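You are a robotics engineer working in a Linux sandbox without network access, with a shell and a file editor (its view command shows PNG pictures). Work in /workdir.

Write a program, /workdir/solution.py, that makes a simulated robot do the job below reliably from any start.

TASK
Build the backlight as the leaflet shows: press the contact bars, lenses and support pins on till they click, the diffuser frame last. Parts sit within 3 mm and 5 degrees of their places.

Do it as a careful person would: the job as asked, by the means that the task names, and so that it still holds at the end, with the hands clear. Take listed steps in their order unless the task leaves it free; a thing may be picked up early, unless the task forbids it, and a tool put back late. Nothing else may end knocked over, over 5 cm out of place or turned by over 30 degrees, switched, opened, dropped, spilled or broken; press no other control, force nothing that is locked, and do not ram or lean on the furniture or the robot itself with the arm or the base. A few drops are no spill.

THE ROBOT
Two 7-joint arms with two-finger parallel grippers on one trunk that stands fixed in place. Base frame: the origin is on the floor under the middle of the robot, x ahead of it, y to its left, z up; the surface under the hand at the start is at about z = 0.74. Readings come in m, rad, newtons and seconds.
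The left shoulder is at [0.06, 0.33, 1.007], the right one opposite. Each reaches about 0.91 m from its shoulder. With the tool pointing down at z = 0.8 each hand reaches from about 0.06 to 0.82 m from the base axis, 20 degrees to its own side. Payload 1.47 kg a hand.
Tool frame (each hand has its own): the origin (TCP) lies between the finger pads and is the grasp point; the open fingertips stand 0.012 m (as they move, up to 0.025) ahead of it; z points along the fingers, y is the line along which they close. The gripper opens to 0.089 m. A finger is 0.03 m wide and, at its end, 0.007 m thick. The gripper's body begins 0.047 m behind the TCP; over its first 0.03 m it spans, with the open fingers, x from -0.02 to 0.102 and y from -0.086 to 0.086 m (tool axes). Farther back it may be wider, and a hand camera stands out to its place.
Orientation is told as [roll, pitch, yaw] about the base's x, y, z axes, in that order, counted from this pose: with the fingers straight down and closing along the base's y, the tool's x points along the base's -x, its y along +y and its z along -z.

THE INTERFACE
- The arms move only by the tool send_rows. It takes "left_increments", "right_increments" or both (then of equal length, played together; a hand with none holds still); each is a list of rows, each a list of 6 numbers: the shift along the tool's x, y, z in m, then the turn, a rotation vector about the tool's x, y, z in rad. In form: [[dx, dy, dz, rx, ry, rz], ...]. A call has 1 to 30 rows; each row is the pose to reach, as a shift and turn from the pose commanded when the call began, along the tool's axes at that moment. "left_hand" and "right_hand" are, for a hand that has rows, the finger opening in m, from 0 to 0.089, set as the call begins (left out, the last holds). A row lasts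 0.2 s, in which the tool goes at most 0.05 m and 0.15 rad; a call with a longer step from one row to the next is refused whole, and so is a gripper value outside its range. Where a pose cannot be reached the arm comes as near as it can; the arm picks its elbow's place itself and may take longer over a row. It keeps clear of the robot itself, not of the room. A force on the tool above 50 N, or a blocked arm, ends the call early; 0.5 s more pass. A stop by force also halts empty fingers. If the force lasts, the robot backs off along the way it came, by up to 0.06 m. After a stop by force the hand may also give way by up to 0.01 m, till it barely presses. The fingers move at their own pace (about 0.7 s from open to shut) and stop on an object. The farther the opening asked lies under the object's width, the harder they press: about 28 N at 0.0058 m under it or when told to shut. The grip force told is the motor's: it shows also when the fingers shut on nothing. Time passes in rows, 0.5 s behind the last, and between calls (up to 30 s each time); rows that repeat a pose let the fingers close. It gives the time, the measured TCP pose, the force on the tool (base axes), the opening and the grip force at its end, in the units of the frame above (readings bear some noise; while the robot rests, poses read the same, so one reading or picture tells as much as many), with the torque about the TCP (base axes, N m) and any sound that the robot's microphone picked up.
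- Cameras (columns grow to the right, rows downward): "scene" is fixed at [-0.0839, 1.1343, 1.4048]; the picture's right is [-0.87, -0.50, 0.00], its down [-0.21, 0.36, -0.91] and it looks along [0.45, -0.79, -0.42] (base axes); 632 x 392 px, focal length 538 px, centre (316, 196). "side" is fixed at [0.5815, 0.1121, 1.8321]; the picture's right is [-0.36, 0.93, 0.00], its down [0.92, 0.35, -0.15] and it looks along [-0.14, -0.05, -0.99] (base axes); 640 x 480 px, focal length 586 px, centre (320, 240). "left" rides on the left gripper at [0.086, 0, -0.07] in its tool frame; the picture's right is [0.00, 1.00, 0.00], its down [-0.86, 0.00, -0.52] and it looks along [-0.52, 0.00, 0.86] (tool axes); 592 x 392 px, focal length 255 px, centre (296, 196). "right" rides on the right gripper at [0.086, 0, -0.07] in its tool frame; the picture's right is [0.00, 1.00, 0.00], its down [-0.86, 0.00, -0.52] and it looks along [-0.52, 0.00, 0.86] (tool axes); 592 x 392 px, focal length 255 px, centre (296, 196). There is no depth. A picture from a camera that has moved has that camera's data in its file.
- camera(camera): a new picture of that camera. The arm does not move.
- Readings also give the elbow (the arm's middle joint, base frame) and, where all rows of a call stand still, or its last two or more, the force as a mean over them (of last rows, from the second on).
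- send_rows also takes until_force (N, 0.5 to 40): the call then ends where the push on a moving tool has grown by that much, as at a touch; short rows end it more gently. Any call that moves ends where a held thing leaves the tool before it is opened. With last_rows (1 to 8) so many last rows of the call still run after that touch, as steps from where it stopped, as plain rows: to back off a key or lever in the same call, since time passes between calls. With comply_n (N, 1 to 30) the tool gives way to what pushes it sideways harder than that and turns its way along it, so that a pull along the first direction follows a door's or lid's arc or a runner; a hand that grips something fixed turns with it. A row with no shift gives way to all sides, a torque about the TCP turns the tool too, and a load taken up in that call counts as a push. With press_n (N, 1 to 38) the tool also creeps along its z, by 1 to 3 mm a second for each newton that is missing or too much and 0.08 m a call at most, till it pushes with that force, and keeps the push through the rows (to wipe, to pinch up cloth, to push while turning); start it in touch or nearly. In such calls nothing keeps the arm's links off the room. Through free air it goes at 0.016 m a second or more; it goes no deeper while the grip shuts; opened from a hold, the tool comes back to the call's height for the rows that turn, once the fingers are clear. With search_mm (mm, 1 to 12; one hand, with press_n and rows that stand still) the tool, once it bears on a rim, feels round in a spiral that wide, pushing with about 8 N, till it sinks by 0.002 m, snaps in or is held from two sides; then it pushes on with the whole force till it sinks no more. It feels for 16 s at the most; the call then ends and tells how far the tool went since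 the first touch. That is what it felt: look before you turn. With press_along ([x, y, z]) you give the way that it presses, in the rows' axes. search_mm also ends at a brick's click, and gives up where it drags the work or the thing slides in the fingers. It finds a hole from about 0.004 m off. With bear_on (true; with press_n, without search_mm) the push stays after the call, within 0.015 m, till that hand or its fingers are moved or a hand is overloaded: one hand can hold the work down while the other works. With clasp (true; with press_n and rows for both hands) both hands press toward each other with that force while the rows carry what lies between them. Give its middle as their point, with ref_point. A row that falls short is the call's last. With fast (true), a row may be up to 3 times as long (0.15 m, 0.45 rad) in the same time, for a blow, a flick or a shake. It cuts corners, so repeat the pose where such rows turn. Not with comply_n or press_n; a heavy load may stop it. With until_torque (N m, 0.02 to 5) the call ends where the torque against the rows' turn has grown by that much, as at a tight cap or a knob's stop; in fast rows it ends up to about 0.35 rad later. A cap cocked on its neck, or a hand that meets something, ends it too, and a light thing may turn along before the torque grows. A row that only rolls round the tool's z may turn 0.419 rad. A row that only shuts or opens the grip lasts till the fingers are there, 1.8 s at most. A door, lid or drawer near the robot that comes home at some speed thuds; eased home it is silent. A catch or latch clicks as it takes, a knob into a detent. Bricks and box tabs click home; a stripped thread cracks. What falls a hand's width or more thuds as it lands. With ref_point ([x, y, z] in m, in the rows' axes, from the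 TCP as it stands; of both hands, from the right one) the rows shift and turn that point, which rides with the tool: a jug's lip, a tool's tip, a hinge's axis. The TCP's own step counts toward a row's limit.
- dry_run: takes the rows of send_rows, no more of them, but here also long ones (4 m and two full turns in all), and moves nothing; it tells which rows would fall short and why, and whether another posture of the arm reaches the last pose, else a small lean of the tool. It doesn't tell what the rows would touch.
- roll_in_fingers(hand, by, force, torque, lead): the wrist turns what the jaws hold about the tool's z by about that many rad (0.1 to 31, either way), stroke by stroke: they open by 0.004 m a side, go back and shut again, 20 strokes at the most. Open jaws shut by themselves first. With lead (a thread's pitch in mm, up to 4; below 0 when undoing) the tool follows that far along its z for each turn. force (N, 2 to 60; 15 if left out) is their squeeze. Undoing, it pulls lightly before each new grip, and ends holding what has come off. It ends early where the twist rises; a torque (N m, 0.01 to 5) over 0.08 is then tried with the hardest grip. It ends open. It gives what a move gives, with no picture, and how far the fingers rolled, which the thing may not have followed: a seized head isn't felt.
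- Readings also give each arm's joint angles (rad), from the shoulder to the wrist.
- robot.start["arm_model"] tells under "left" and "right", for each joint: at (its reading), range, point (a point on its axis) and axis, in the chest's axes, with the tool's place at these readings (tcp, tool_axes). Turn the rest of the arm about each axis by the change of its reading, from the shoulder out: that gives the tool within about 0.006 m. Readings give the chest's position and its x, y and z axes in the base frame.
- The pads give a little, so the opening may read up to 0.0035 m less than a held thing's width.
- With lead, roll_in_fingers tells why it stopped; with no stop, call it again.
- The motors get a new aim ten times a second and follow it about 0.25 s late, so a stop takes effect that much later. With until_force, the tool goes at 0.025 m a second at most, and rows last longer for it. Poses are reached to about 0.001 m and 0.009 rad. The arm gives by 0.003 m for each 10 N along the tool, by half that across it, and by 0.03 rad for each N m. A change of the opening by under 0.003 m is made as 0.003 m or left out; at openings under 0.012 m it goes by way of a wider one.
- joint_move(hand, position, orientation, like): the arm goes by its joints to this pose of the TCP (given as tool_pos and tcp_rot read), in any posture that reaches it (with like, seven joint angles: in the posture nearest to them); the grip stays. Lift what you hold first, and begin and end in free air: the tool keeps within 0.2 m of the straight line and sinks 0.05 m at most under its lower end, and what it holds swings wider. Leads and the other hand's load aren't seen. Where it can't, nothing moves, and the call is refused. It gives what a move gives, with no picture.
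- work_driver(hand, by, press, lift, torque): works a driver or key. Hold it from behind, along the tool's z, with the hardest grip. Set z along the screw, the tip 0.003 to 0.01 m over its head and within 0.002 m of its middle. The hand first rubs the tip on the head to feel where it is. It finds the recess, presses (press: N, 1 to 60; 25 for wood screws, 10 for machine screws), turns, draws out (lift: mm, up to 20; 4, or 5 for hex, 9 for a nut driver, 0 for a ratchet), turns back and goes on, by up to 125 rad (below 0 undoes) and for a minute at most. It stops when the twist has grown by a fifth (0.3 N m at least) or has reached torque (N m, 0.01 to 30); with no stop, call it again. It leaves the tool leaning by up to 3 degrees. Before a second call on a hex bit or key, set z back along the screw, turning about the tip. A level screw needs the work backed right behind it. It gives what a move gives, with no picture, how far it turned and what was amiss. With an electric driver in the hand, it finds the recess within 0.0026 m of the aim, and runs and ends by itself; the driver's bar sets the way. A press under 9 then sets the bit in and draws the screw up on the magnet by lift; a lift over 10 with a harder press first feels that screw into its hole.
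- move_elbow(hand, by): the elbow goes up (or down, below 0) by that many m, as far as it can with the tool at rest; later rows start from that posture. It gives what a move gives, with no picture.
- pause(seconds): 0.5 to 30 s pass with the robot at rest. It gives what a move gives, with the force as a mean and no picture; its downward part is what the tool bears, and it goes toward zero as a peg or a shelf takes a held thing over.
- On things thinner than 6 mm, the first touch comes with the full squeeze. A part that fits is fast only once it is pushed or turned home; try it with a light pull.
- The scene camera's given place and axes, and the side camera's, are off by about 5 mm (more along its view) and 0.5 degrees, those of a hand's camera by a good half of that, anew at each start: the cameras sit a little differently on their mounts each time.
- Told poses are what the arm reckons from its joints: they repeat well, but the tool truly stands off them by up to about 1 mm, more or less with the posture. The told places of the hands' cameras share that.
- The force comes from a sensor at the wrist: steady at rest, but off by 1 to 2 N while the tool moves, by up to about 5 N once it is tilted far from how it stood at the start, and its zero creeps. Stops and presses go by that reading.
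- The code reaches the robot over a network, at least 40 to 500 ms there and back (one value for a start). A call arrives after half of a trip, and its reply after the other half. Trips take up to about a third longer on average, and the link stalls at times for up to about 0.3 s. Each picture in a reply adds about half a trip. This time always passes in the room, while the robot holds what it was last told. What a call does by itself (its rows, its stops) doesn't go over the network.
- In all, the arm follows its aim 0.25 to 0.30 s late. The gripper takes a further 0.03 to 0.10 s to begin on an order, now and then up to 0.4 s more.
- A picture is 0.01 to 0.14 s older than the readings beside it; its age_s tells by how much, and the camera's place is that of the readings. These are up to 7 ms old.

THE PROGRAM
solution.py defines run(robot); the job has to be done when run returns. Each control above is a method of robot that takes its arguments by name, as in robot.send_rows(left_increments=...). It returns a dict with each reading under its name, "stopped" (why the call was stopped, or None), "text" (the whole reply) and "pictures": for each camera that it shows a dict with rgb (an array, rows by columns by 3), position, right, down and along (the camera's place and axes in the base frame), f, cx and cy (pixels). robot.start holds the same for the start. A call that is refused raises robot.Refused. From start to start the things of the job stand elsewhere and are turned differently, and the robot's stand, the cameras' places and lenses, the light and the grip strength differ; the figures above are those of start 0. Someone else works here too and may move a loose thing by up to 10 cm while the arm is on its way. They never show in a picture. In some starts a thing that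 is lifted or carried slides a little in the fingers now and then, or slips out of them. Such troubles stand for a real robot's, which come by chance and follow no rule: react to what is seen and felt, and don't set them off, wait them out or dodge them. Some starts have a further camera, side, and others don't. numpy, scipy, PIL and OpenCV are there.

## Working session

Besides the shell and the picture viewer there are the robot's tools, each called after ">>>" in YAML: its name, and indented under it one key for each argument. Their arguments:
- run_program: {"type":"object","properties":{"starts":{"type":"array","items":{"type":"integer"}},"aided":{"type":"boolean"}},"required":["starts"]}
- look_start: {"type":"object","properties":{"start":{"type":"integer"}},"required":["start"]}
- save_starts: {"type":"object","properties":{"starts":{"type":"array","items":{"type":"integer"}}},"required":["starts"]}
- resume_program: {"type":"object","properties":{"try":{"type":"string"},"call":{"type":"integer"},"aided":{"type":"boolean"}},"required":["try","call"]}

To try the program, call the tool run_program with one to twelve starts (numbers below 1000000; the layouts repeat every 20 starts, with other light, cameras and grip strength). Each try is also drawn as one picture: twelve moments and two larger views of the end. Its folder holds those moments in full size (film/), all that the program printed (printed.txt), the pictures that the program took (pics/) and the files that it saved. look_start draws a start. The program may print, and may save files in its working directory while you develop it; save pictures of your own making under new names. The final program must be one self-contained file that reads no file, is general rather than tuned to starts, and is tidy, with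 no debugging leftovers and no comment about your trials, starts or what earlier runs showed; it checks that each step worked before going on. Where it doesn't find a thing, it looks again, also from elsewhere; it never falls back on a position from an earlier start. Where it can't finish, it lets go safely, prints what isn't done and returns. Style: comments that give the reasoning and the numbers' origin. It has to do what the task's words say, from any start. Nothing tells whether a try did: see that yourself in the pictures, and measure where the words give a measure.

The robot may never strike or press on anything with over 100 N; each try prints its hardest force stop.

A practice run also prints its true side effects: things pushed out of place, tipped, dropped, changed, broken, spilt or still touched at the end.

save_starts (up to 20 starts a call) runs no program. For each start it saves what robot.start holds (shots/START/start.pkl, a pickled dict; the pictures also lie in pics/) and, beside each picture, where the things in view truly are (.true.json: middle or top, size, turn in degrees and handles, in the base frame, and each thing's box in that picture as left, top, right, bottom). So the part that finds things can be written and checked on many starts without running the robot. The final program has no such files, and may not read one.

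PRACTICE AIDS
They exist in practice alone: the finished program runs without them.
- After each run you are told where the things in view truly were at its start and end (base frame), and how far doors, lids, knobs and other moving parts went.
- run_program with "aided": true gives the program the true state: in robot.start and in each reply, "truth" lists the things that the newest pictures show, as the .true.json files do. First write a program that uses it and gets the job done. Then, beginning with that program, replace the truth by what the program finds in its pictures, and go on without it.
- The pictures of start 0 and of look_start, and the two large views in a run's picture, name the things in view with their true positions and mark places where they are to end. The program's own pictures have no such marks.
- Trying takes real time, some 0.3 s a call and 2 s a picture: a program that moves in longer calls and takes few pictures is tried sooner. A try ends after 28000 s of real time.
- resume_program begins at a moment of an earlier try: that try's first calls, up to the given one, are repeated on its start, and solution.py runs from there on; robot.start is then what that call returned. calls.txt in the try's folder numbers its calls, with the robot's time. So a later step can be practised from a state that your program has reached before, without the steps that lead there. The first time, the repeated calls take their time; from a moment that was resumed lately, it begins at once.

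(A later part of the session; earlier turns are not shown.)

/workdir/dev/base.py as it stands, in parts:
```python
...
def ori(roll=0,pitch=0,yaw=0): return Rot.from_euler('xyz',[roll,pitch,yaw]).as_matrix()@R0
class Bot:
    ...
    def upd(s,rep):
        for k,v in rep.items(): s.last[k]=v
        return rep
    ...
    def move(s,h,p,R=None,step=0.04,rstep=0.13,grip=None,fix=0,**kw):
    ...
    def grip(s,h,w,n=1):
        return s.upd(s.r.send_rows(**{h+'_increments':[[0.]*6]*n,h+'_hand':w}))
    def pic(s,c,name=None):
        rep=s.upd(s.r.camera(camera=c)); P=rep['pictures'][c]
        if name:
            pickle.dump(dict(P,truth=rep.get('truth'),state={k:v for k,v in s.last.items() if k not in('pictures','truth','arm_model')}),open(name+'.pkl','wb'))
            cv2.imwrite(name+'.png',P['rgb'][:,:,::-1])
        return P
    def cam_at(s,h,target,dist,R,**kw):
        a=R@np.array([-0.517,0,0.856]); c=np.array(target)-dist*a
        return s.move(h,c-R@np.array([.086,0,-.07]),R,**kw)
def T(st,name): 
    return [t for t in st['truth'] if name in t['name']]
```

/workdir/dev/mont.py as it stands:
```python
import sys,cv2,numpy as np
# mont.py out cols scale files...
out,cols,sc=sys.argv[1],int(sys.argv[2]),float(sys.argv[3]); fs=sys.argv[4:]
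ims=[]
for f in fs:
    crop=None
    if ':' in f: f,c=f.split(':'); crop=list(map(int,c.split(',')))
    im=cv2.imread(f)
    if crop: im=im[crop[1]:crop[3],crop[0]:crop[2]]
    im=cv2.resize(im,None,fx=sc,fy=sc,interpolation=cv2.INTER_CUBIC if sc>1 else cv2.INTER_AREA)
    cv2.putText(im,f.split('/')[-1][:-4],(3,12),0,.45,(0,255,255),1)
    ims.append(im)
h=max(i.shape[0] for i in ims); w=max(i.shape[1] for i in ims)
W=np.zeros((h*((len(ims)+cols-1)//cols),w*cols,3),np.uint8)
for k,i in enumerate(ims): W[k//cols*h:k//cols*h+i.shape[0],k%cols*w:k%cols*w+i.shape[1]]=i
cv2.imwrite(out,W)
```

View /workdir/pics/m2.png

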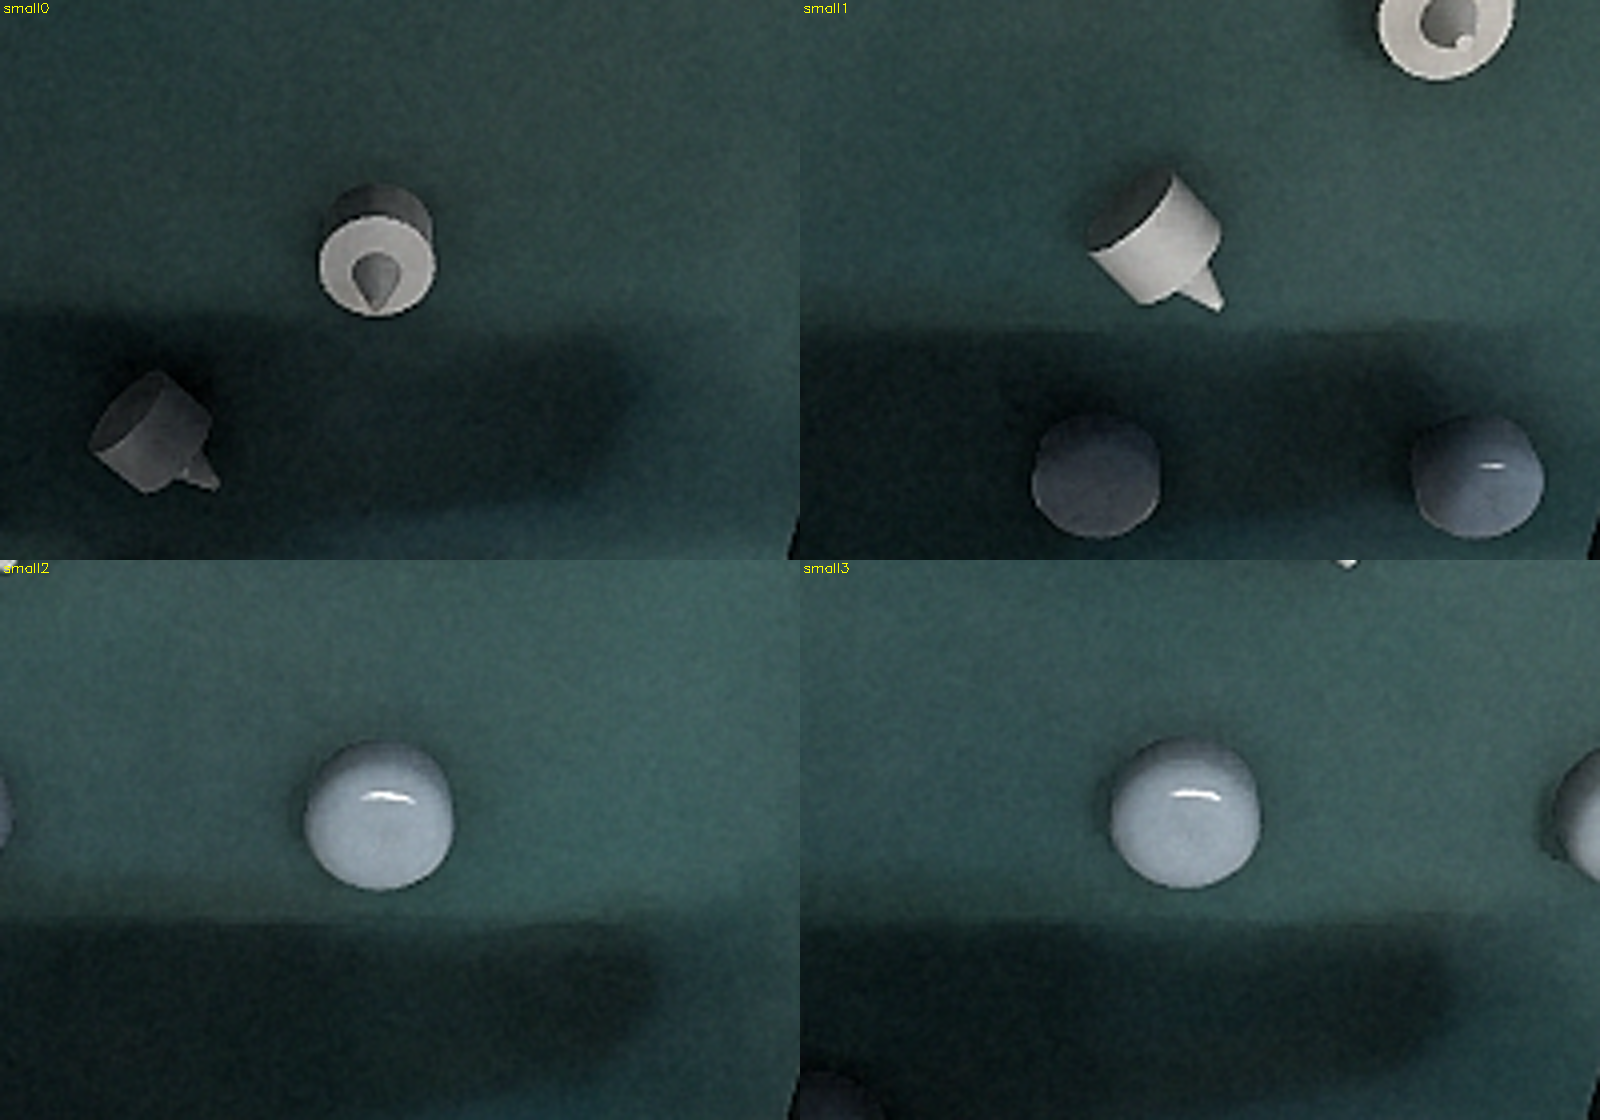

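View /workdir/runs/002_start3/film.png

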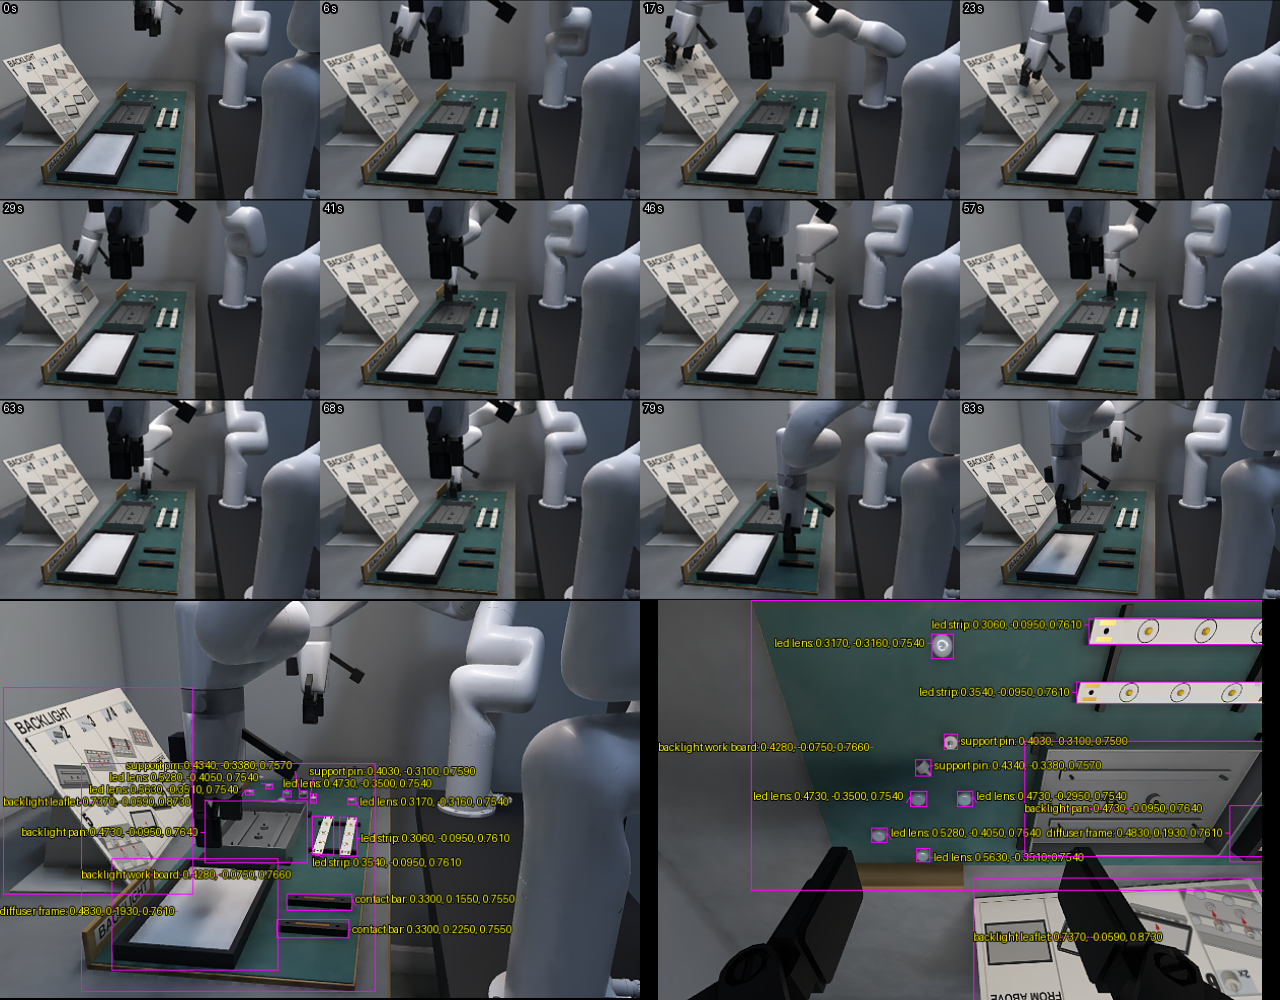

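```bash
cd /workdir; cat dev/base.py > solution.py; cat >> solution.py <<'E'
def run(robot):
    b=Bot(robot)
    pan=np.array(T(robot.start,'pan')[0]['centre'])
    rep=b.move('left',[.3,.45,1.05],ori())
    b.move('right',[.40,-.095,.9],ori())
    k=0
    for tgt,dist,(r,p,y) in [([-.143,0,0],.2,(0,0,0)),([-.1,0,0],.2,(0,0,.6)),([-.1,0,0],.2,(0,0,1.4)),([-.1,0,0],.2,(0,0,-.6)),([-.1,0,0],.2,(0,0,-1.4)),([-.1,0,0],.2,(0,.5,0)),([-.1,0,0],.2,(.4,0.2,0)),([-.1,0,0],.2,(-.4,.2,0)),([-.1,0,0],.3,(0,0.2,0)),
            ([0.01,0,0],.16,(0,.5,0)),([0.01,-.08,0],.14,(0,.3,0)),([0.01,.08,0],.14,(0,.3,0)),([0,0,0],.17,(0,-.3,0)),([0,-.04,0],.17,(0,0,1.4)),([0,.04,0],.17,(0,0,-1.4))]:
        b.cam_at('right',pan+tgt,dist,ori(r,p,y),fix=1); b.pic('right',f'cal{k:02d}'); k+=1
        print(k,b.last['right_tool_pos'],b.last['right_tcp_rot'],b.last['right_joint angles'],b.last['right_force'])
    b.move('right',[.40,-.095,.9],ori())
    # frame close-ups
    fr=pan+[.01,.288,0]
    b.move('right',[.45,.15,.9],ori())
    for tgt,dist,(r,p,y) in [([-.06,-.09,.01],.15,(0,0,0)),([0.04,-.09,.01],.15,(0,0,0)),([0.05,-.06,.01],.15,(0,-.4,0)),([-.15,-.0,-.005],.14,(0,.3,0)),([-.15,-.0,-.005],.14,(0,-.3,0))]:
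        b.cam_at('right',fr+tgt,dist,ori(r,p,y),fix=1); b.pic('right',f'cal{k:02d}'); k+=1
    b.move('right',fr+[0.0,0,.07],ori())
    for w in (.089,.06,.04,.025,.018,.01,0.0):
        b.grip('right',w,3); b.pic('right',f'fing{int(w*1000):02d}')
        print(w,b.last['right_grip_width'],b.last['right_grip_force'])
    b.move('right',[.45,.15,.9],ori())
    b.move('right',[.36,-.4,.9],ori())
    b.move('right',[.36,-.4,.79],ori())
    for d in ([.0002,0,0],)*4+([-.0002,0,0],)*4+([0,.0002,0],)*4+([0,-.0002,0],)*4:
        b.upd(robot.send_rows(right_increments=[d+[0,0,0]]))
        print(d,b.last['right_tool_pos'],b.last['right_tcp_rot'],b.last['t'])
    for i in range(3):
        b.upd(robot.pause(seconds=.5)); print(b.last['right_tool_pos'],b.last['right_tcp_rot'])
    for w in (0,.018,.03,.05,.089):
        b.move('right',[.36,-.42,.782],ori(),grip=w); b.grip('right',w,3)
        rep=b.move('right',[.36,-.42,.755],ori(),step=.001,until_force=3)
        print(w,rep['right_tool_pos'],rep['right_force'],rep['right_grip_width'])
        if w==0: print(rep['text'])
        rep=b.upd(robot.pause(seconds=.5)); print('   ',rep['right_tool_pos'],rep['right_force'])
    b.move('right',[.36,-.42,.85],ori())
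E
```

```text
(no output)
```

>>> run_program:
  starts: [3]
  aided: true

```text
start 3: the program ran to its end; ended at 172 s after 122 calls; force stops 0; side effects: none; picture: runs/003_start3/film.png
truly, at the start (base frame, m): led strip middle [0.306, -0.095, 0.761], turned -90.0 degrees; led strip middle [0.354, -0.095, 0.761], turned -90.0 degrees; led lens middle [0.473, -0.295, 0.754], turned -90.0 degrees; led lens middle [0.473, -0.35, 0.754], turned -90.0 degrees; led lens middle [0.563, -0.351, 0.754], turned 89.0 degrees; led lens middle [0.317, -0.316, 0.754], turned 131.0 degrees; led lens middle [0.563, -0.469, 0.754], turned -27.0 degrees; led lens middle [0.528, -0.405, 0.754], turned -90.0 degrees; support pin middle [0.403, -0.31, 0.759], turned -90.0 degrees; contact bar middle [0.33, 0.225, 0.755], turned -90.0 degrees; support pin middle [0.434, -0.338, 0.757], turned 39.0 degrees; contact bar middle [0.33, 0.155, 0.755], turned -90.0 degrees; diffuser frame middle [0.483, 0.193, 0.761], turned -90.0 degrees; backlight pan middle [0.473, -0.095, 0.764], turned -90.0 degrees; backlight work board middle [0.428, -0.075, 0.766], turned -90.0 degrees; backlight leaflet middle [0.737, -0.059, 0.873], turned -84.0 degrees
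truly, at the end (base frame, m): led strip middle [0.306, -0.095, 0.761], turned -90.0 degrees; led strip middle [0.354, -0.095, 0.761], turned -90.0 degrees; led lens middle [0.473, -0.295, 0.754], turned -90.0 degrees; led lens middle [0.473, -0.35, 0.754], turned -90.0 degrees; led lens middle [0.563, -0.351, 0.754], turned 89.0 degrees; led lens middle [0.317, -0.316, 0.754], turned 131.0 degrees; led lens middle [0.563, -0.469, 0.754], turned -27.0 degrees; led lens middle [0.528, -0.405, 0.754], turned -90.0 degrees; support pin middle [0.403, -0.31, 0.759], turned -90.0 degrees; contact bar middle [0.33, 0.225, 0.755], turned -90.0 degrees; support pin middle [0.433, -0.337, 0.757], turned 129.0 degrees; contact bar middle [0.33, 0.155, 0.755], turned -90.0 degrees; diffuser frame middle [0.483, 0.193, 0.761], turned -90.0 degrees; backlight pan middle [0.473, -0.095, 0.764], turned -90.0 degrees; backlight work board middle [0.428, -0.075, 0.766], turned -90.0 degrees
[0, -0.0002, 0] [0.3597, -0.4013, 0.7897] [-0.002, -0.004, 0.0] 130.5
[0.3597, -0.4013, 0.7897] [-0.002, -0.004, 0.0]
[0.3597, -0.4012, 0.7897] [-0.002, -0.004, 0.0]
[0.3597, -0.4012, 0.7897] [-0.002, -0.004, 0.0]
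stopped stopped in row 10 (right hand): the force on the tool changed by as much as was asked; the commanded pose now lies on the row's line, as far along as the tool got
0 [0.3599, -0.4192, 0.7745] [-0.5, 0.1, 0.8] 0.0
t: 139.8
left_tool_pos: [0.2998, 0.4497, 1.0493]
left_tcp_rot: [0.002, 0.0, 0.0]
left_force: [0.3, 0.2, -0.1]
left_moment: [-0.03, 0.04, 0.0]
left_grip_width: 0.0887
left_grip_force: 0.0
left_joint angles: [0.705, -1.089, -0.663, 2.37, -0.586, 1.726, -2.885]
left_elbow: [-0.102, 0.5109, 1.179]
right_tool_pos: [0.3599, -0.4192, 0.7745]
right_tcp_rot: [-0.004, 0.005, 0.0]
right_force: [-0.5, 0.1, 0.8]
right_moment: [-0.01, -0.04, 0.0]
right_grip_width: 0.0
right_grip_force: 22.7
right_joint angles: [1.038, -0.403, -1.471, 2.754, -0.796, 0.586, -2.859]
right_elbow: [0.0491, -0.4512, 1.2791]
right joints allow a turn about the tool's z of: [6.283, -0.349]
chest position: [-0.0001, -0.0, 1.007]
chest axes: [[1.0, 0.0, 0.0], [0.0, 1.0, 0.0], [0.0, 0.0, 1.0]]
stopped in row 10 (right hand): the force on the tool changed by as much as was asked; the commanded pose now lies on the row's line, as far along as the tool got
    [0.3599, -0.4192, 0.7745] [-0.3, 0.2, 0.7]
stopped stopped in row 9 (right hand): the force on the tool changed by as much as was asked; the commanded pose now lies on the row's line, as far along as the tool got
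0.018 [0.3599, -0.4209, 0.7752] [-0.7, -0.1, 0.8] 0.018
    [0.36, -0.4207, 0.7752] [-0.5, 0.0, 0.4]
stopped stopped in row 9 (right hand): the force on the tool changed by as much as was asked; the commanded pose now lies on the row's line, as far along as the tool got
0.03 [0.3599, -0.4199, 0.7751] [-0.2, -0.2, 0.4] 0.0299
    [0.3599, -0.4199, 0.7752] [-0.2, -0.1, 0.2]
stopped stopped in row 12 (right hand): the force on the tool changed by as much as was asked; the commanded pose now lies on the row's line, as far along as the tool got
0.05 [0.3599, -0.4196, 0.7729] [-0.5, 0.1, 0.1] 0.0499
    [0.3599, -0.4196, 0.773] [-0.8, 0.5, 0.7]
stopped stopped in row 22 (right hand): the force on the tool changed by as much as was asked; the commanded pose now lies on the row's line, as far along as the tool got
0.089 [0.3601, -0.4203, 0.7624] [-0.2, -0.4, 0.5] 0.0887
    [0.3601, -0.4202, 0.7624] [-0.1, -0.5, 0.6]
```

```bash
cd /workdir/runs/003_start3; head -42 printed.txt; python3 ../../dev/mont.py ../../pics/m2.png 3 1 cal09.png cal10.png cal13.png cal15.png cal16.png cal17.png cal18.png cal19.png fing18.png
```

```text
1 [0.3129, -0.0952, 0.8657] [0.0, 0.0, 0.0] [1.555, -0.374, -0.813, 2.618, -0.372, 0.822, -2.105] [-0.3, -0.1, -0.1]
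2 [0.3583, -0.1049, 0.8655] [0.002, -0.007, 0.6] [1.714, -0.339, -1.065, 2.527, -0.407, 0.819, -2.784] [-0.6, -0.1, 0.2]
3 [0.3702, -0.1125, 0.8652] [0.0, 0.007, 1.396] [2.194, -1.244, -1.332, 2.405, -1.178, 1.491, -3.058] [-0.6, 0.0, 0.1]
4 [0.3584, -0.0856, 0.8657] [0.0, 0.007, -0.593] [2.19, -0.901, -1.381, 2.414, -0.967, 1.194, -1.138] [-0.4, 0.0, 0.1]
5 [0.3696, -0.078, 0.8649] [-0.002, 0.002, -1.403] [2.199, -0.717, -1.429, 2.388, -0.838, 1.063, -0.428] [-0.3, 0.0, 0.2]
6 [0.4059, -0.0953, 0.8605] [0.002, 0.503, 0.0] [2.471, -1.216, -1.587, 1.897, -0.77, 1.632, -1.955] [1.1, -0.7, 0.7]
7 [0.3742, -0.135, 0.8579] [0.401, 0.206, 0.005] [1.871, -1.407, -1.443, 2.475, -1.028, 1.22, -1.965] [0.4, -0.4, 1.0]
8 [0.3742, -0.056, 0.8587] [-0.394, 0.197, 0.002] [2.808, -0.967, -1.686, 1.906, -0.881, 1.709, -1.737] [0.0, 0.2, 0.2]
9 [0.3425, -0.0943, 0.9611] [-0.003, 0.202, -0.002] [2.243, -1.07, -1.19, 2.187, -0.754, 1.6, -1.756] [0.0, -0.5, 0.3]
10 [0.518, -0.0951, 0.8217] [0.005, 0.497, 0.0] [2.726, -1.285, -1.756, 1.422, -0.848, 1.723, -2.176] [0.7, -0.8, 0.6]
11 [0.5112, -0.1756, 0.8076] [-0.007, 0.3, -0.005] [2.382, -1.216, -1.702, 1.813, -1.004, 1.539, -2.169] [0.4, -0.5, 0.4]
12 [0.5108, -0.0142, 0.8076] [0.009, 0.3, 0.005] [2.836, -1.267, -1.765, 1.513, -0.976, 1.525, -2.025] [0.6, -0.4, 0.4]
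13 [0.4494, -0.0941, 0.8352] [-0.002, -0.3, 0.0] [2.258, -0.983, -1.539, 2.381, -1.447, 1.152, -1.595] [-1.1, 0.4, 0.2]
14 [0.4702, -0.1336, 0.8378] [-0.018, -0.03, 1.25] [2.302, -1.691, -1.316, 2.182, -1.545, 1.82, -3.063] [-0.5, 0.0, 0.2]
15 [0.4719, -0.0524, 0.8386] [0.002, 0.0, -1.394] [2.567, -1.607, -1.351, 1.993, -1.517, 1.785, -0.326] [-0.6, 0.2, -0.2]
0.089 0.0887 0.0
0.06 0.06 0.0
0.04 0.04 0.0
0.025 0.0249 0.1
0.018 0.018 0.2
0.01 0.0099 0.0
0.0 0.0 22.7
[0.0002, 0, 0] [0.3595, -0.4013, 0.7897] [-0.002, -0.004, 0.0] 114.9
[0.0002, 0, 0] [0.3595, -0.4013, 0.7897] [-0.002, -0.004, 0.0] 115.9
[0.0002, 0, 0] [0.3585, -0.4015, 0.7896] [-0.002, -0.002, 0.0] 117.0
[0.0002, 0, 0] [0.3587, -0.4013, 0.7897] [-0.002, -0.004, 0.0] 118.1
[-0.0002, 0, 0] [0.3587, -0.4013, 0.7896] [-0.002, -0.004, 0.0] 119.1
[-0.0002, 0, 0] [0.3587, -0.4013, 0.7897] [-0.002, -0.004, 0.0] 120.1
[-0.0002, 0, 0] [0.3597, -0.401, 0.7895] [-0.002, -0.004, 0.0] 121.2
[-0.0002, 0, 0] [0.3596, -0.4009, 0.7895] [-0.002, -0.004, 0.0] 122.2
[0, 0.0002, 0] [0.3596, -0.401, 0.7895] [-0.002, -0.004, 0.0] 123.2
[0, 0.0002, 0] [0.3595, -0.4001, 0.7897] [-0.002, -0.004, 0.0] 124.3
[0, 0.0002, 0] [0.3596, -0.4002, 0.7898] [-0.002, -0.004, 0.0] 125.3
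[0, 0.0002, 0] [0.3596, -0.4002, 0.7898] [-0.002, -0.004, 0.0] 126.4
[0, -0.0002, 0] [0.3596, -0.4002, 0.7898] [-0.002, -0.004, 0.0] 127.4
[0, -0.0002, 0] [0.3596, -0.4002, 0.7898] [-0.002, -0.004, 0.0] 128.5
[0, -0.0002, 0] [0.3596, -0.4002, 0.7898] [-0.002, -0.004, 0.0] 129.5
[0, -0.0002, 0] [0.3597, -0.4013, 0.7897] [-0.002, -0.004, 0.0] 130.5
[0.3597, -0.4013, 0.7897] [-0.002, -0.004, 0.0]
[0.3597, -0.4012, 0.7897] [-0.002, -0.004, 0.0]
[0.3597, -0.4012, 0.7897] [-0.002, -0.004, 0.0]
stopped stopped in row 10 (right hand): the force on the tool changed by as much as was asked; the commanded pose now lies on the row's line, as far along as the tool got
```

View /workdir/pics/m2.png

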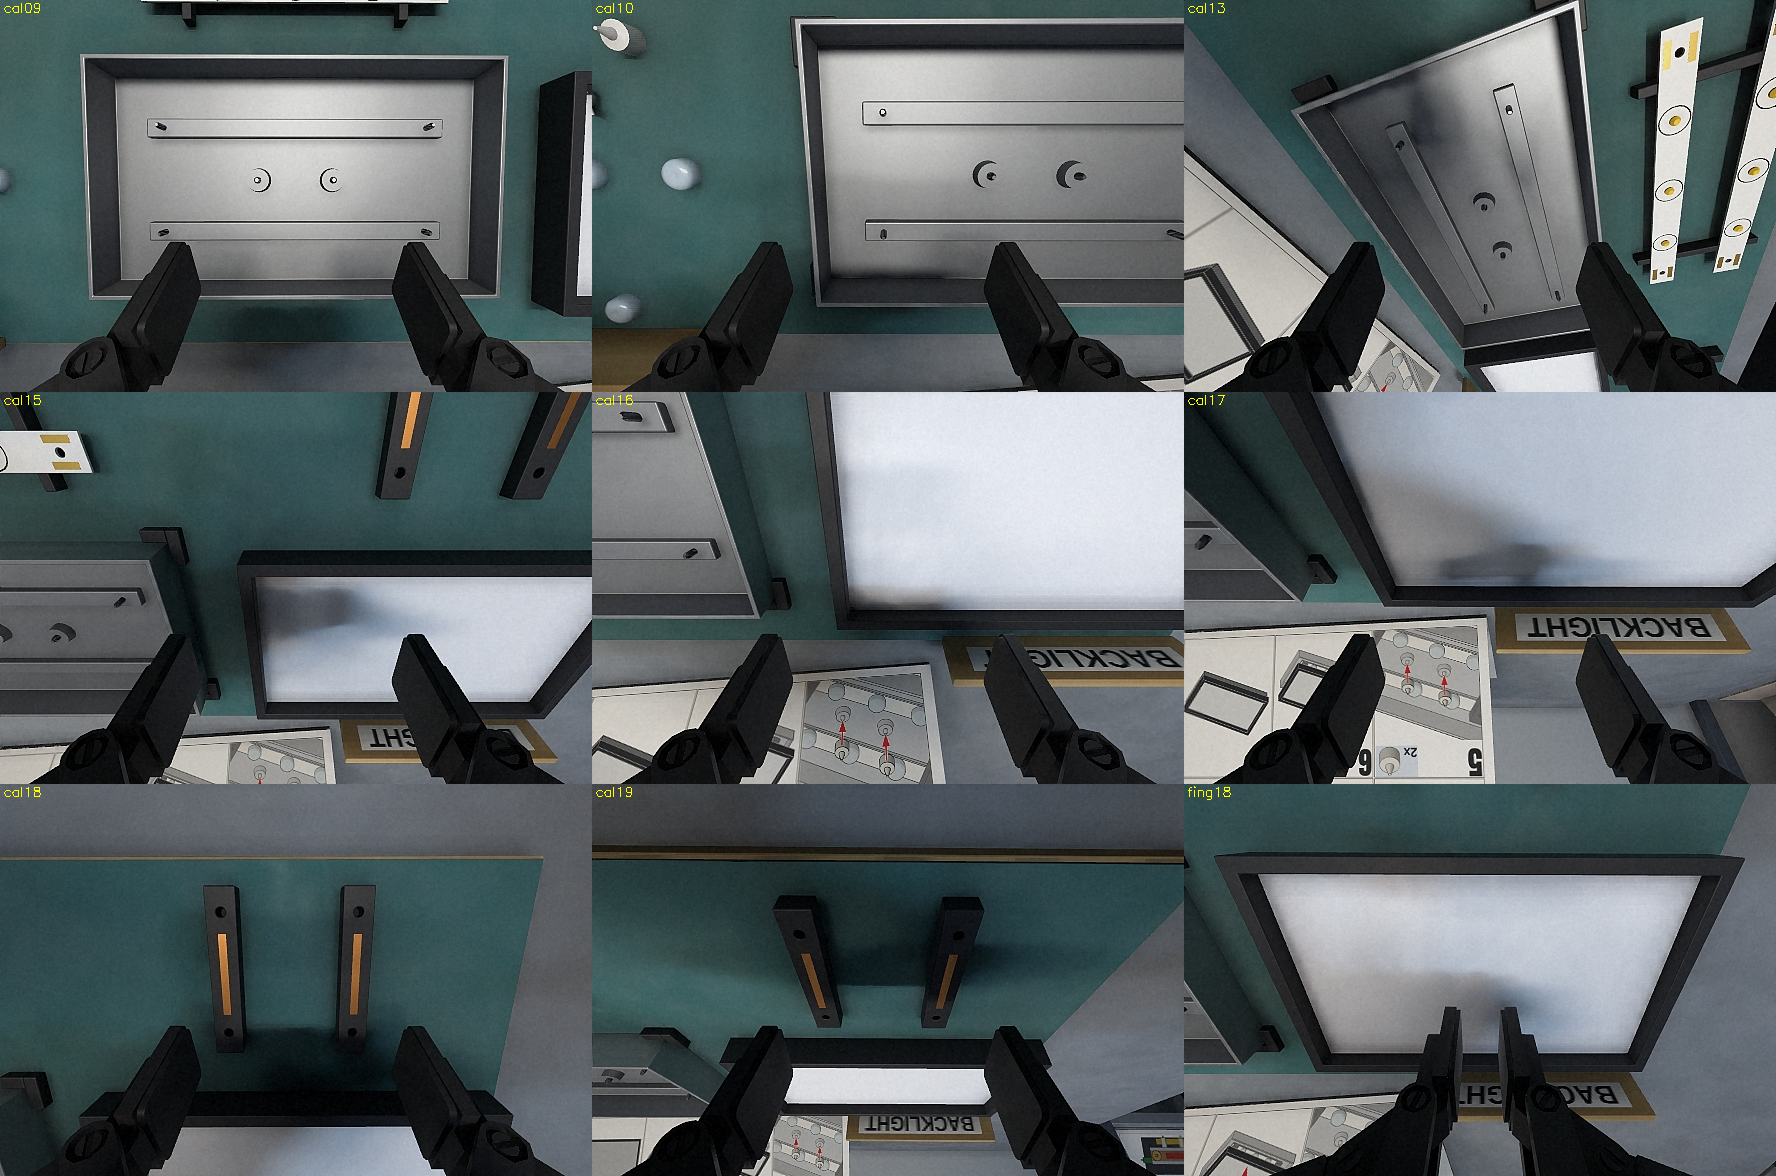

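```bash
cd /workdir; cat > dev/off.py <<'E'
import numpy as np, cv2, pickle
from scipy.spatial.transform import Rotation as Rot
from scipy.optimize import least_squares
from scipy.ndimage import map_coordinates
class Cam:
    def __init__(s,P,cal=np.zeros(6)):
        A=np.array([P['right'],P['down'],P['along']]).T
        u,_,vt=np.linalg.svd(A); A=u@vt
        s.A=A@Rot.from_rotvec(cal[3:6]).as_matrix(); s.c=np.array(P['position'])+A@cal[:3]
        s.f=P['f']; s.pp=np.array([P['cx']-.5,P['cy']-.5]); s.rgb=P['rgb']
    def proj(s,X):
        q=(np.asarray(X)-s.c)@s.A; return s.f*q[...,:2]/q[...,2:]+s.pp
    def ray(s,uv):
        uv=np.asarray(uv,float); d=np.concatenate([(uv-s.pp)/s.f,np.ones(uv.shape[:-1]+(1,))],-1); return d@s.A.T
    def back(s,uv,z):
        d=s.ray(uv); return s.c+d*((z-s.c[2])/d[...,2:])
    def ortho(s,cx,cy,z,hx,hy,res):
        xs=np.arange(-hx,hx,res)+cx; ys=np.arange(-hy,hy,res)+cy
        X,Y=np.meshgrid(xs,ys,indexing='ij'); uv=s.proj(np.stack([X,Y,np.full_like(X,z)],-1)).astype('f4')
        return cv2.remap(s.rgb,uv[...,0],uv[...,1],cv2.INTER_CUBIC)
def load(f): return pickle.load(open(f,'rb'))
E
cat > dev/cal1.py <<'E'
from off import *
D='../runs/003_start3/'
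obs=[];Ps=[]
for k in range(9):
    P=load(D+f'cal{k:02d}.pkl'); Ps.append(P); C=Cam(P)
    im=C.rgb.astype(float); yel=(im[...,0]+im[...,1])/2-im[...,2]
    g=im.mean(2)
    n,lab,st,ce=cv2.connectedComponentsWithStats((yel>.35*g+10).astype('uint8'))
    W=C.back(ce[1:],.763)
    for j,(x,y) in enumerate([(x,-.095+y) for x in(.306,.354) for y in(-.047,0,.047)]):
        d=np.linalg.norm(W[:,:2]-[x,y],axis=1); i=d.argmin()
        if d[i]>.009: continue
        c=W[i].copy(); c[2]=.761; r=.0085
        for it in range(3):
            a=np.linspace(0,2*np.pi,40,endpoint=False); u=np.c_[np.cos(a),np.sin(a),0*a]
            rr=np.linspace(.005,.0088,39) if it==0 else r+np.linspace(-.001,.001,41)
            uv=C.proj(c+u[:,None]*rr[None,:,None]); pr=map_coordinates(g,[uv[...,1],uv[...,0]],order=3)
            keep=abs(u[:,0])<.85
            rb=rr[pr.argmin(1)]; pts=(c+u*rb[:,None])[keep]
            s=least_squares(lambda p:np.linalg.norm(pts[:,:2]-p[:2],axis=1)-p[2],[c[0],c[1],r],loss='soft_l1',f_scale=2e-4,x_scale=1e-3)
            c[:2]=s.x[:2]; r=s.x[2]
        if np.std(s.fun)<3e-4: obs.append((k,j,C.proj(c))); 
        print(k,j,np.round(c*1000,2),round(r*1000,2),round(np.std(s.fun)*1000,2))
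def res(p):
    X=p[6:].reshape(6,3); Cs=[Cam(P,p[:6]) for P in Ps]
    return np.concatenate([Cs[k].proj(X[j])-uv for k,j,uv in obs])
X0=np.array([(x,-.095+y,.761) for x in(.306,.354) for y in(-.047,0,.047)])
s=least_squares(res,np.r_[np.zeros(6),X0.ravel()],x_scale=1e-3)
print(s.x[:6]*1000,s.x[6:].reshape(6,3)*1000,s.fun.std())
r=s.fun.reshape(-1,2)
for k in range(9): print(k,np.round(r[[o[0]==k for o in obs]].mean(0),2),np.round(r[[o[0]==k for o in obs]].std(0),2))
np.save('cal3.npy',s.x[:6])
E
cd dev; python3 cal1.py | tail -48
```

```text
3 3 [ 354.37 -143.55  761.  ] 8.22 0.13
3 4 [354.43 -95.17 761.  ] 8.22 0.13
3 5 [354.39 -46.76 761.  ] 8.18 0.1
4 0 [ 306.16 -143.35  761.  ] 8.21 0.14
4 1 [306.28 -95.06 761.  ] 8.17 0.2
4 2 [306.42 -46.79 761.  ] 8.2 0.09
4 3 [ 354.44 -143.4   761.  ] 8.17 0.13
4 4 [354.55 -95.1  761.  ] 8.17 0.12
4 5 [354.63 -46.83 761.  ] 8.18 0.07
5 0 [ 305.51 -143.66  761.  ] 8.16 0.1
5 1 [305.57 -95.36 761.  ] 8.24 0.07
5 2 [305.64 -47.07 761.  ] 8.16 0.09
5 3 [ 353.8  -143.76  761.  ] 8.25 0.1
5 4 [353.81 -95.39 761.  ] 8.23 0.11
5 5 [353.94 -47.13 761.  ] 8.21 0.09
6 0 [ 305.56 -143.2   761.  ] 8.2 0.07
6 1 [305.66 -94.95 761.  ] 8.17 0.1
6 2 [305.77 -46.71 761.  ] 8.18 0.09
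6 3 [ 353.88 -143.3   761.  ] 8.19 0.09
6 4 [353.98 -95.06 761.  ] 8.16 0.11
6 5 [354.03 -46.83 761.  ] 8.15 0.23
7 0 [ 305.86 -143.59  761.  ] 8.21 0.14
7 1 [305.94 -95.24 761.  ] 8.19 0.08
7 2 [305.96 -46.94 761.  ] 8.18 0.08
7 3 [ 354.22 -143.79  761.  ] 8.21 0.15
7 4 [354.26 -95.35 761.  ] 8.2 0.09
7 5 [354.3  -47.02 761.  ] 8.22 0.1
8 0 [ 306.22 -143.15  761.  ] 8.16 0.27
8 1 [306.35 -94.96 761.  ] 8.2 0.13
8 2 [306.39 -46.76 761.  ] 8.11 0.26
8 3 [ 354.48 -143.29  761.  ] 8.19 0.14
8 4 [354.53 -95.07 761.  ] 8.13 0.34
8 5 [354.59 -46.76 761.  ] 8.2 0.14
[-0.21646357  0.8682392   0.88925849  2.92827361 -0.29614464 -0.28858984] [[ 306.23701113 -143.36144343  761.55601039]
 [ 306.32375333  -95.34443479  761.48161952]
 [ 306.41538678  -47.31282987  761.38037371]
 [ 354.24712526 -143.4300816   761.5398338 ]
 [ 354.34124989  -95.43036611  761.4583916 ]
 [ 354.42744595  -47.38387665  761.33307605]] 0.16368177614348792
0 [-0.03  0.01] [0.03 0.02]
1 [-0.2 -0.1] [0.07 0.05]
2 [-0.12 -0.01] [0.04 0.03]
3 [-0.07 -0.05] [0.07 0.06]
4 [-0.11  0.19] [0.02 0.11]
5 [0.37 0.14] [0.03 0.06]
6 [0.16 0.19] [0.04 0.04]
7 [ 0.07 -0.27] [0.05 0.04]
8 [-0.07 -0.12] [0.02 0.02]
```

```bash
cd /workdir/dev; cat > v1.py <<'E'
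from off import *
D='../runs/003_start3/'; cal=np.load('cal3.npy')
def og(f,cx,cy,z,hx,hy,res=1e-4,ox=.4733,oy=-.0954,gain=1.):
    C=Cam(load(D+f+'.pkl'),cal); im=np.clip(C.ortho(cx+ox,cy+oy,z,hx,hy,res)*gain,0,255).astype('uint8')[:,:,::-1].copy()
    for v in range(-300,300,5):
        i=int(round((v/1000-(cx-hx))/res)); j=int(round((v/1000-(cy-hy))/res))
        if 0<=i<im.shape[0]: cv2.line(im,(0,i),(12,i),(0,255,255)); cv2.putText(im,str(v),(14,i+4),0,.35,(0,255,255))
        if 0<=j<im.shape[1]: cv2.line(im,(j,0),(j,12),(0,255,255)); cv2.putText(im,str(v),(j-8,22),0,.35,(0,255,255))
    cv2.putText(im,f,(50,im.shape[0]-5),0,.4,(0,0,255))
    return im
if __name__=='__main__':
  r1=[og(f,-.032,-.085,.757,.016,.02,gain=1.3) for f in('cal10','cal12','cal13','cal14')]
  r2=[og(f,0,-.024,.757,.016,.02,gain=1.3) for f in('cal10','cal12','cal13','cal14')]
  r3=[og(f,-.167,-.08,.7614,.016,.02) for f in('cal00','cal05')]+[og(f,-.167,-.048,.7614,.016,.02) for f in('cal00','cal04')]
  r4=[og(f,-.143-.03,.25,.761,.016,.02,gain=1.5) for f in('cal18','cal19')]+[og(f,-.143+.03,.25,.761,.016,.02,gain=1.5) for f in('cal18','cal15')]
  cv2.imwrite('../pics/m.png',np.vstack([np.hstack(r) for r in(r1,r2,r3,r4)]))
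E
python3 v1.py
```

```text
(no output)
```

View /workdir/pics/m.png

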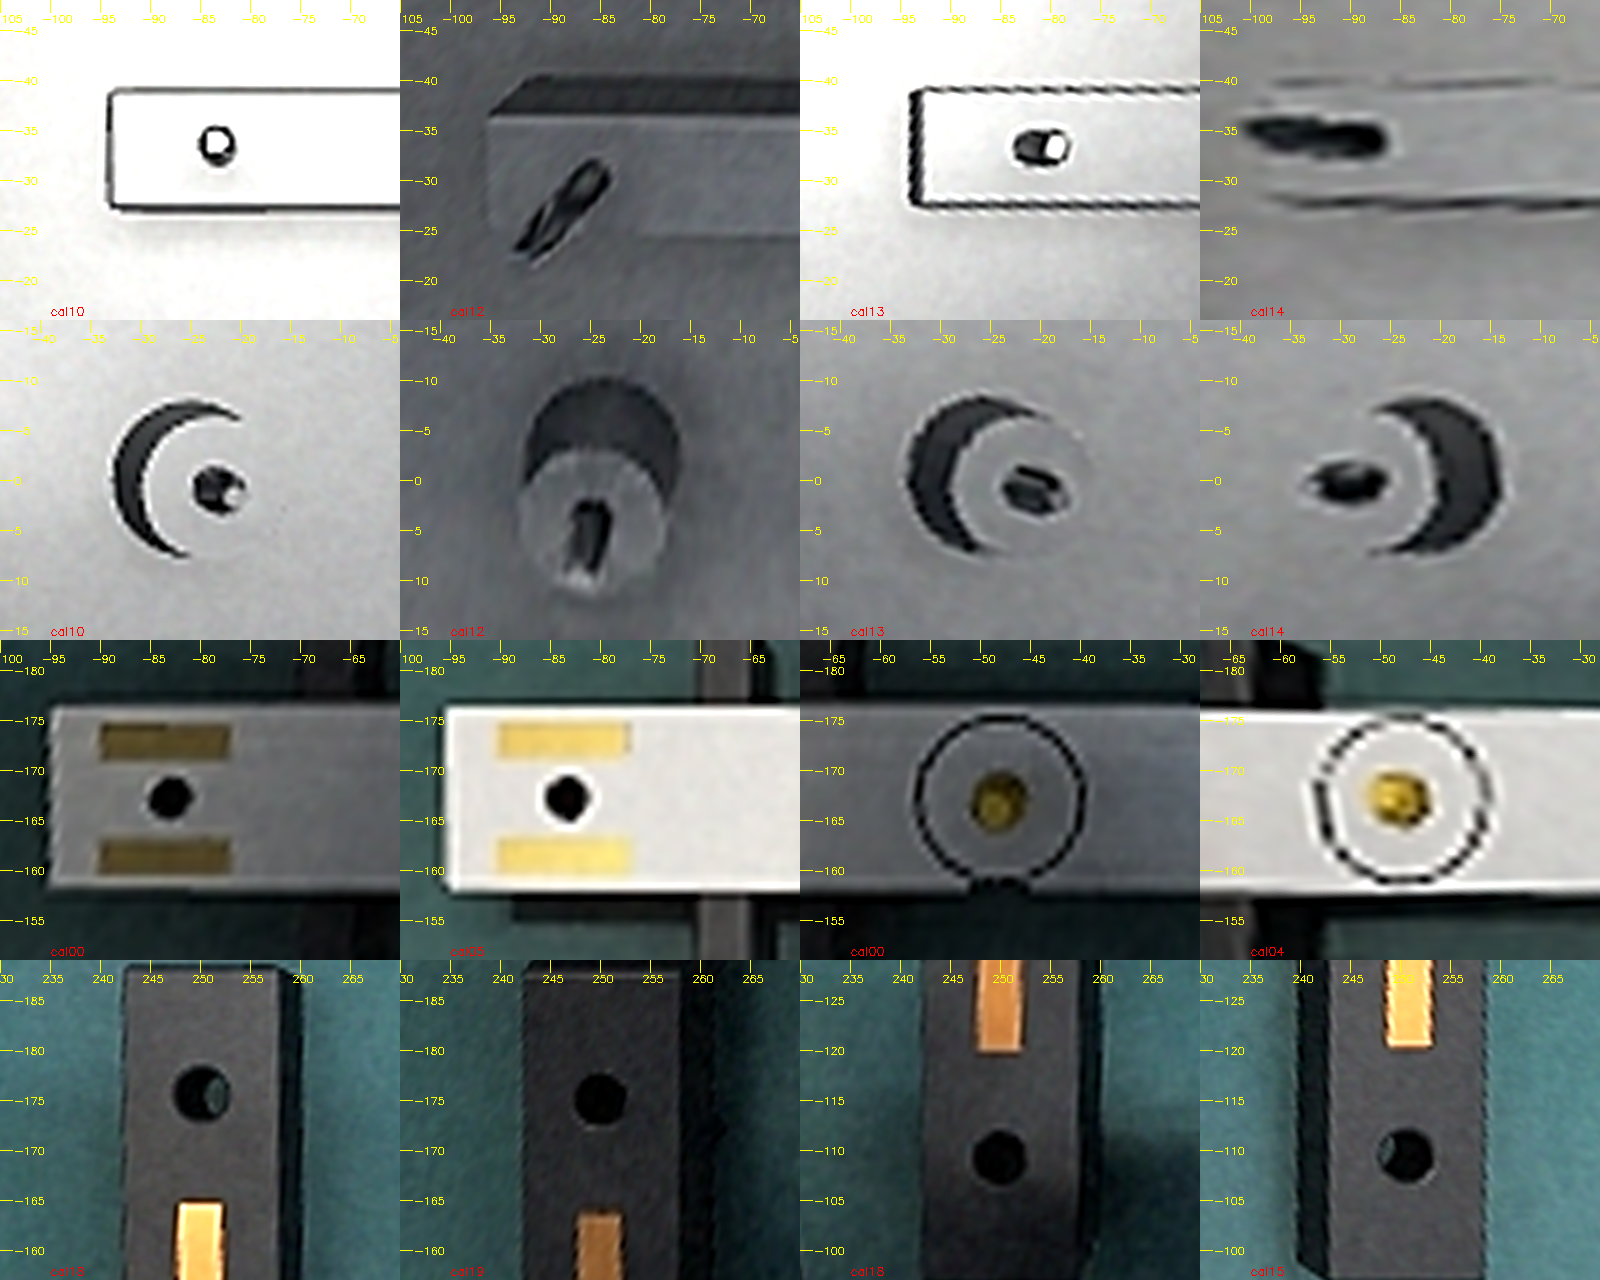

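```bash
cd /workdir; cat dev/base.py > solution.py; cat >> solution.py <<'E'
def run(robot):
    b=Bot(robot)
    b.move('left',[.3,.45,1.05],ori())
    b.move('right',[.55,-.0,.85],ori())
    def show(t):
        l=b.last; print(t,np.round(np.array(l['right_tool_pos'])*1000,1),l['right_tcp_rot'],l['right_joint angles'],l['right_elbow'])
    show('start')
    for name,d,n in (('x',[.0002,0,0,0,0,0],10),('y',[0,.0002,0,0,0,0],10),('z',[0,0,.0002,0,0,0],10),('rz',[0,0,0,0,0,.002],10)):
        for i in range(n):
            b.upd(robot.send_rows(right_increments=[d])); show(name)
    for i in range(12):
        b.upd(robot.send_rows(right_increments=[[0,0,-.01,0,0,0],[0,0,-.01,0,0,0],[.0002,0,0,0,0,0]])); show('updown x')
E
```

```text
(no output)
```

>>> run_program:
  starts: [3]

```text
start 3: the program ran to its end; ended at 66 s after 54 calls; force stops 0; side effects: none; picture: runs/004_start3/film.png
truly, at the start (base frame, m): led strip middle [0.306, -0.095, 0.761], turned -90.0 degrees; led strip middle [0.354, -0.095, 0.761], turned -90.0 degrees; led lens middle [0.473, -0.295, 0.754], turned -90.0 degrees; led lens middle [0.473, -0.35, 0.754], turned -90.0 degrees; led lens middle [0.563, -0.351, 0.754], turned 89.0 degrees; led lens middle [0.317, -0.316, 0.754], turned 131.0 degrees; led lens middle [0.563, -0.469, 0.754], turned -27.0 degrees; led lens middle [0.528, -0.405, 0.754], turned -90.0 degrees; support pin middle [0.403, -0.31, 0.759], turned -90.0 degrees; contact bar middle [0.33, 0.225, 0.755], turned -90.0 degrees; support pin middle [0.434, -0.338, 0.757], turned 39.0 degrees; contact bar middle [0.33, 0.155, 0.755], turned -90.0 degrees; diffuser frame middle [0.483, 0.193, 0.761], turned -90.0 degrees; backlight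 pan middle [0.473, -0.095, 0.764], turned -90.0 degrees; backlight work board middle [0.428, -0.075, 0.766], turned -90.0 degrees; backlight leaflet middle [0.737, -0.059, 0.873], turned -84.0 degrees
truly, at the end (base frame, m): led strip middle [0.306, -0.095, 0.761], turned -90.0 degrees; led strip middle [0.354, -0.095, 0.761], turned -90.0 degrees; led lens middle [0.473, -0.295, 0.754], turned -90.0 degrees; led lens middle [0.473, -0.35, 0.754], turned -90.0 degrees; led lens middle [0.563, -0.351, 0.754], turned 89.0 degrees; led lens middle [0.317, -0.316, 0.754], turned 131.0 degrees; led lens middle [0.563, -0.469, 0.754], turned -27.0 degrees; led lens middle [0.528, -0.405, 0.754], turned -90.0 degrees; support pin middle [0.403, -0.31, 0.759], turned -90.0 degrees; contact bar middle [0.33, 0.225, 0.755], turned -90.0 degrees; support pin middle [0.434, -0.338, 0.757], turned 39.0 degrees; contact bar middle [0.33, 0.155, 0.755], turned -90.0 degrees; diffuser frame middle [0.483, 0.193, 0.761], turned -90.0 degrees; backlight pan middle [0.473, -0.095, 0.764], turned -90.0 degrees; backlight work board middle [0.428, -0.075, 0.766], turned -90.0 degrees; backlight leaflet middle [0.737, -0.059, 0.873], turned -84.0 degrees
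64, -0.1339, 1.2058]
rz [548.8   1.6 848.1] [0.0, 0.002, -0.009] [1.265, 0.714, -0.853, 1.646, 0.602, 1.065, -2.902] [0.1631, -0.1342, 1.206]
rz [548.8   1.5 848. ] [0.0, 0.002, -0.009] [1.264, 0.714, -0.853, 1.646, 0.602, 1.065, -2.902] [0.1631, -0.1342, 1.206]
rz [548.8   1.5 848. ] [0.0, 0.002, -0.009] [1.264, 0.714, -0.853, 1.646, 0.602, 1.065, -2.902] [0.1631, -0.1342, 1.206]
rz [548.8   1.5 848. ] [0.0, 0.002, -0.009] [1.264, 0.714, -0.853, 1.646, 0.602, 1.065, -2.902] [0.1631, -0.1342, 1.206]
rz [548.8   1.5 848. ] [0.0, 0.002, -0.009] [1.264, 0.714, -0.853, 1.646, 0.602, 1.065, -2.902] [0.1631, -0.1342, 1.206]
rz [548.8   1.5 848.1] [0.0, 0.002, -0.018] [1.265, 0.716, -0.853, 1.644, 0.602, 1.065, -2.894] [0.1631, -0.1342, 1.206]
rz [548.8   1.5 848. ] [0.0, 0.002, -0.018] [1.265, 0.716, -0.853, 1.646, 0.602, 1.065, -2.894] [0.1631, -0.1342, 1.206]
rz [548.8   1.5 848. ] [0.0, 0.002, -0.018] [1.265, 0.716, -0.853, 1.646, 0.602, 1.065, -2.894] [0.1631, -0.1342, 1.206]
updown x [548.3   1.5 847.9] [0.0, 0.002, -0.018] [1.262, 0.71, -0.846, 1.648, 0.595, 1.061, -2.89] [0.1639, -0.1351, 1.207]
updown x [548.3   1.8 847.9] [0.0, 0.002, -0.019] [1.257, 0.707, -0.84, 1.648, 0.59, 1.058, -2.887] [0.164, -0.136, 1.2069]
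updown x [547.9   1.7 847.8] [0.0, 0.002, -0.017] [1.267, 0.714, -0.853, 1.648, 0.6, 1.063, -2.894] [0.1629, -0.134, 1.206]
updown x [547.9   1.4 847.9] [0.0, 0.002, -0.017] [1.262, 0.709, -0.846, 1.649, 0.593, 1.059, -2.89] [0.1629, -0.1348, 1.2071]
updown x [547.8   1.4 847.6] [0.0, 0.002, -0.019] [1.258, 0.705, -0.838, 1.651, 0.588, 1.056, -2.885] [0.1641, -0.1361, 1.2069]
updown x [547.8   2.2 848.1] [0.0, 0.002, -0.017] [1.271, 0.716, -0.859, 1.648, 0.606, 1.065, -2.894] [0.162, -0.1331, 1.206]
updown x [547.    2.  847.5] [0.0, 0.002, -0.017] [1.267, 0.712, -0.85, 1.651, 0.599, 1.061, -2.89] [0.163, -0.134, 1.2061]
updown x [547.    1.1 847.8] [0.0, 0.002, -0.017] [1.264, 0.705, -0.845, 1.655, 0.592, 1.058, -2.889] [0.1631, -0.136, 1.208]
updown x [547.    1.1 847.8] [0.0, 0.002, -0.019] [1.276, 0.716, -0.864, 1.653, 0.609, 1.065, -2.897] [0.1621, -0.133, 1.2061]
updown x [546.2   1.7 847.4] [0.0, 0.002, -0.017] [1.272, 0.71, -0.855, 1.656, 0.602, 1.059, -2.894] [0.1619, -0.1339, 1.207]
updown x [546.1   1.5 848.2] [0.0, 0.002, -0.017] [1.269, 0.705, -0.848, 1.658, 0.593, 1.058, -2.889] [0.162, -0.1349, 1.2081]
updown x [546.5   1.5 848.2] [0.0, 0.002, -0.017] [1.264, 0.702, -0.841, 1.656, 0.588, 1.056, -2.885] [0.1631, -0.1358, 1.208]
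```

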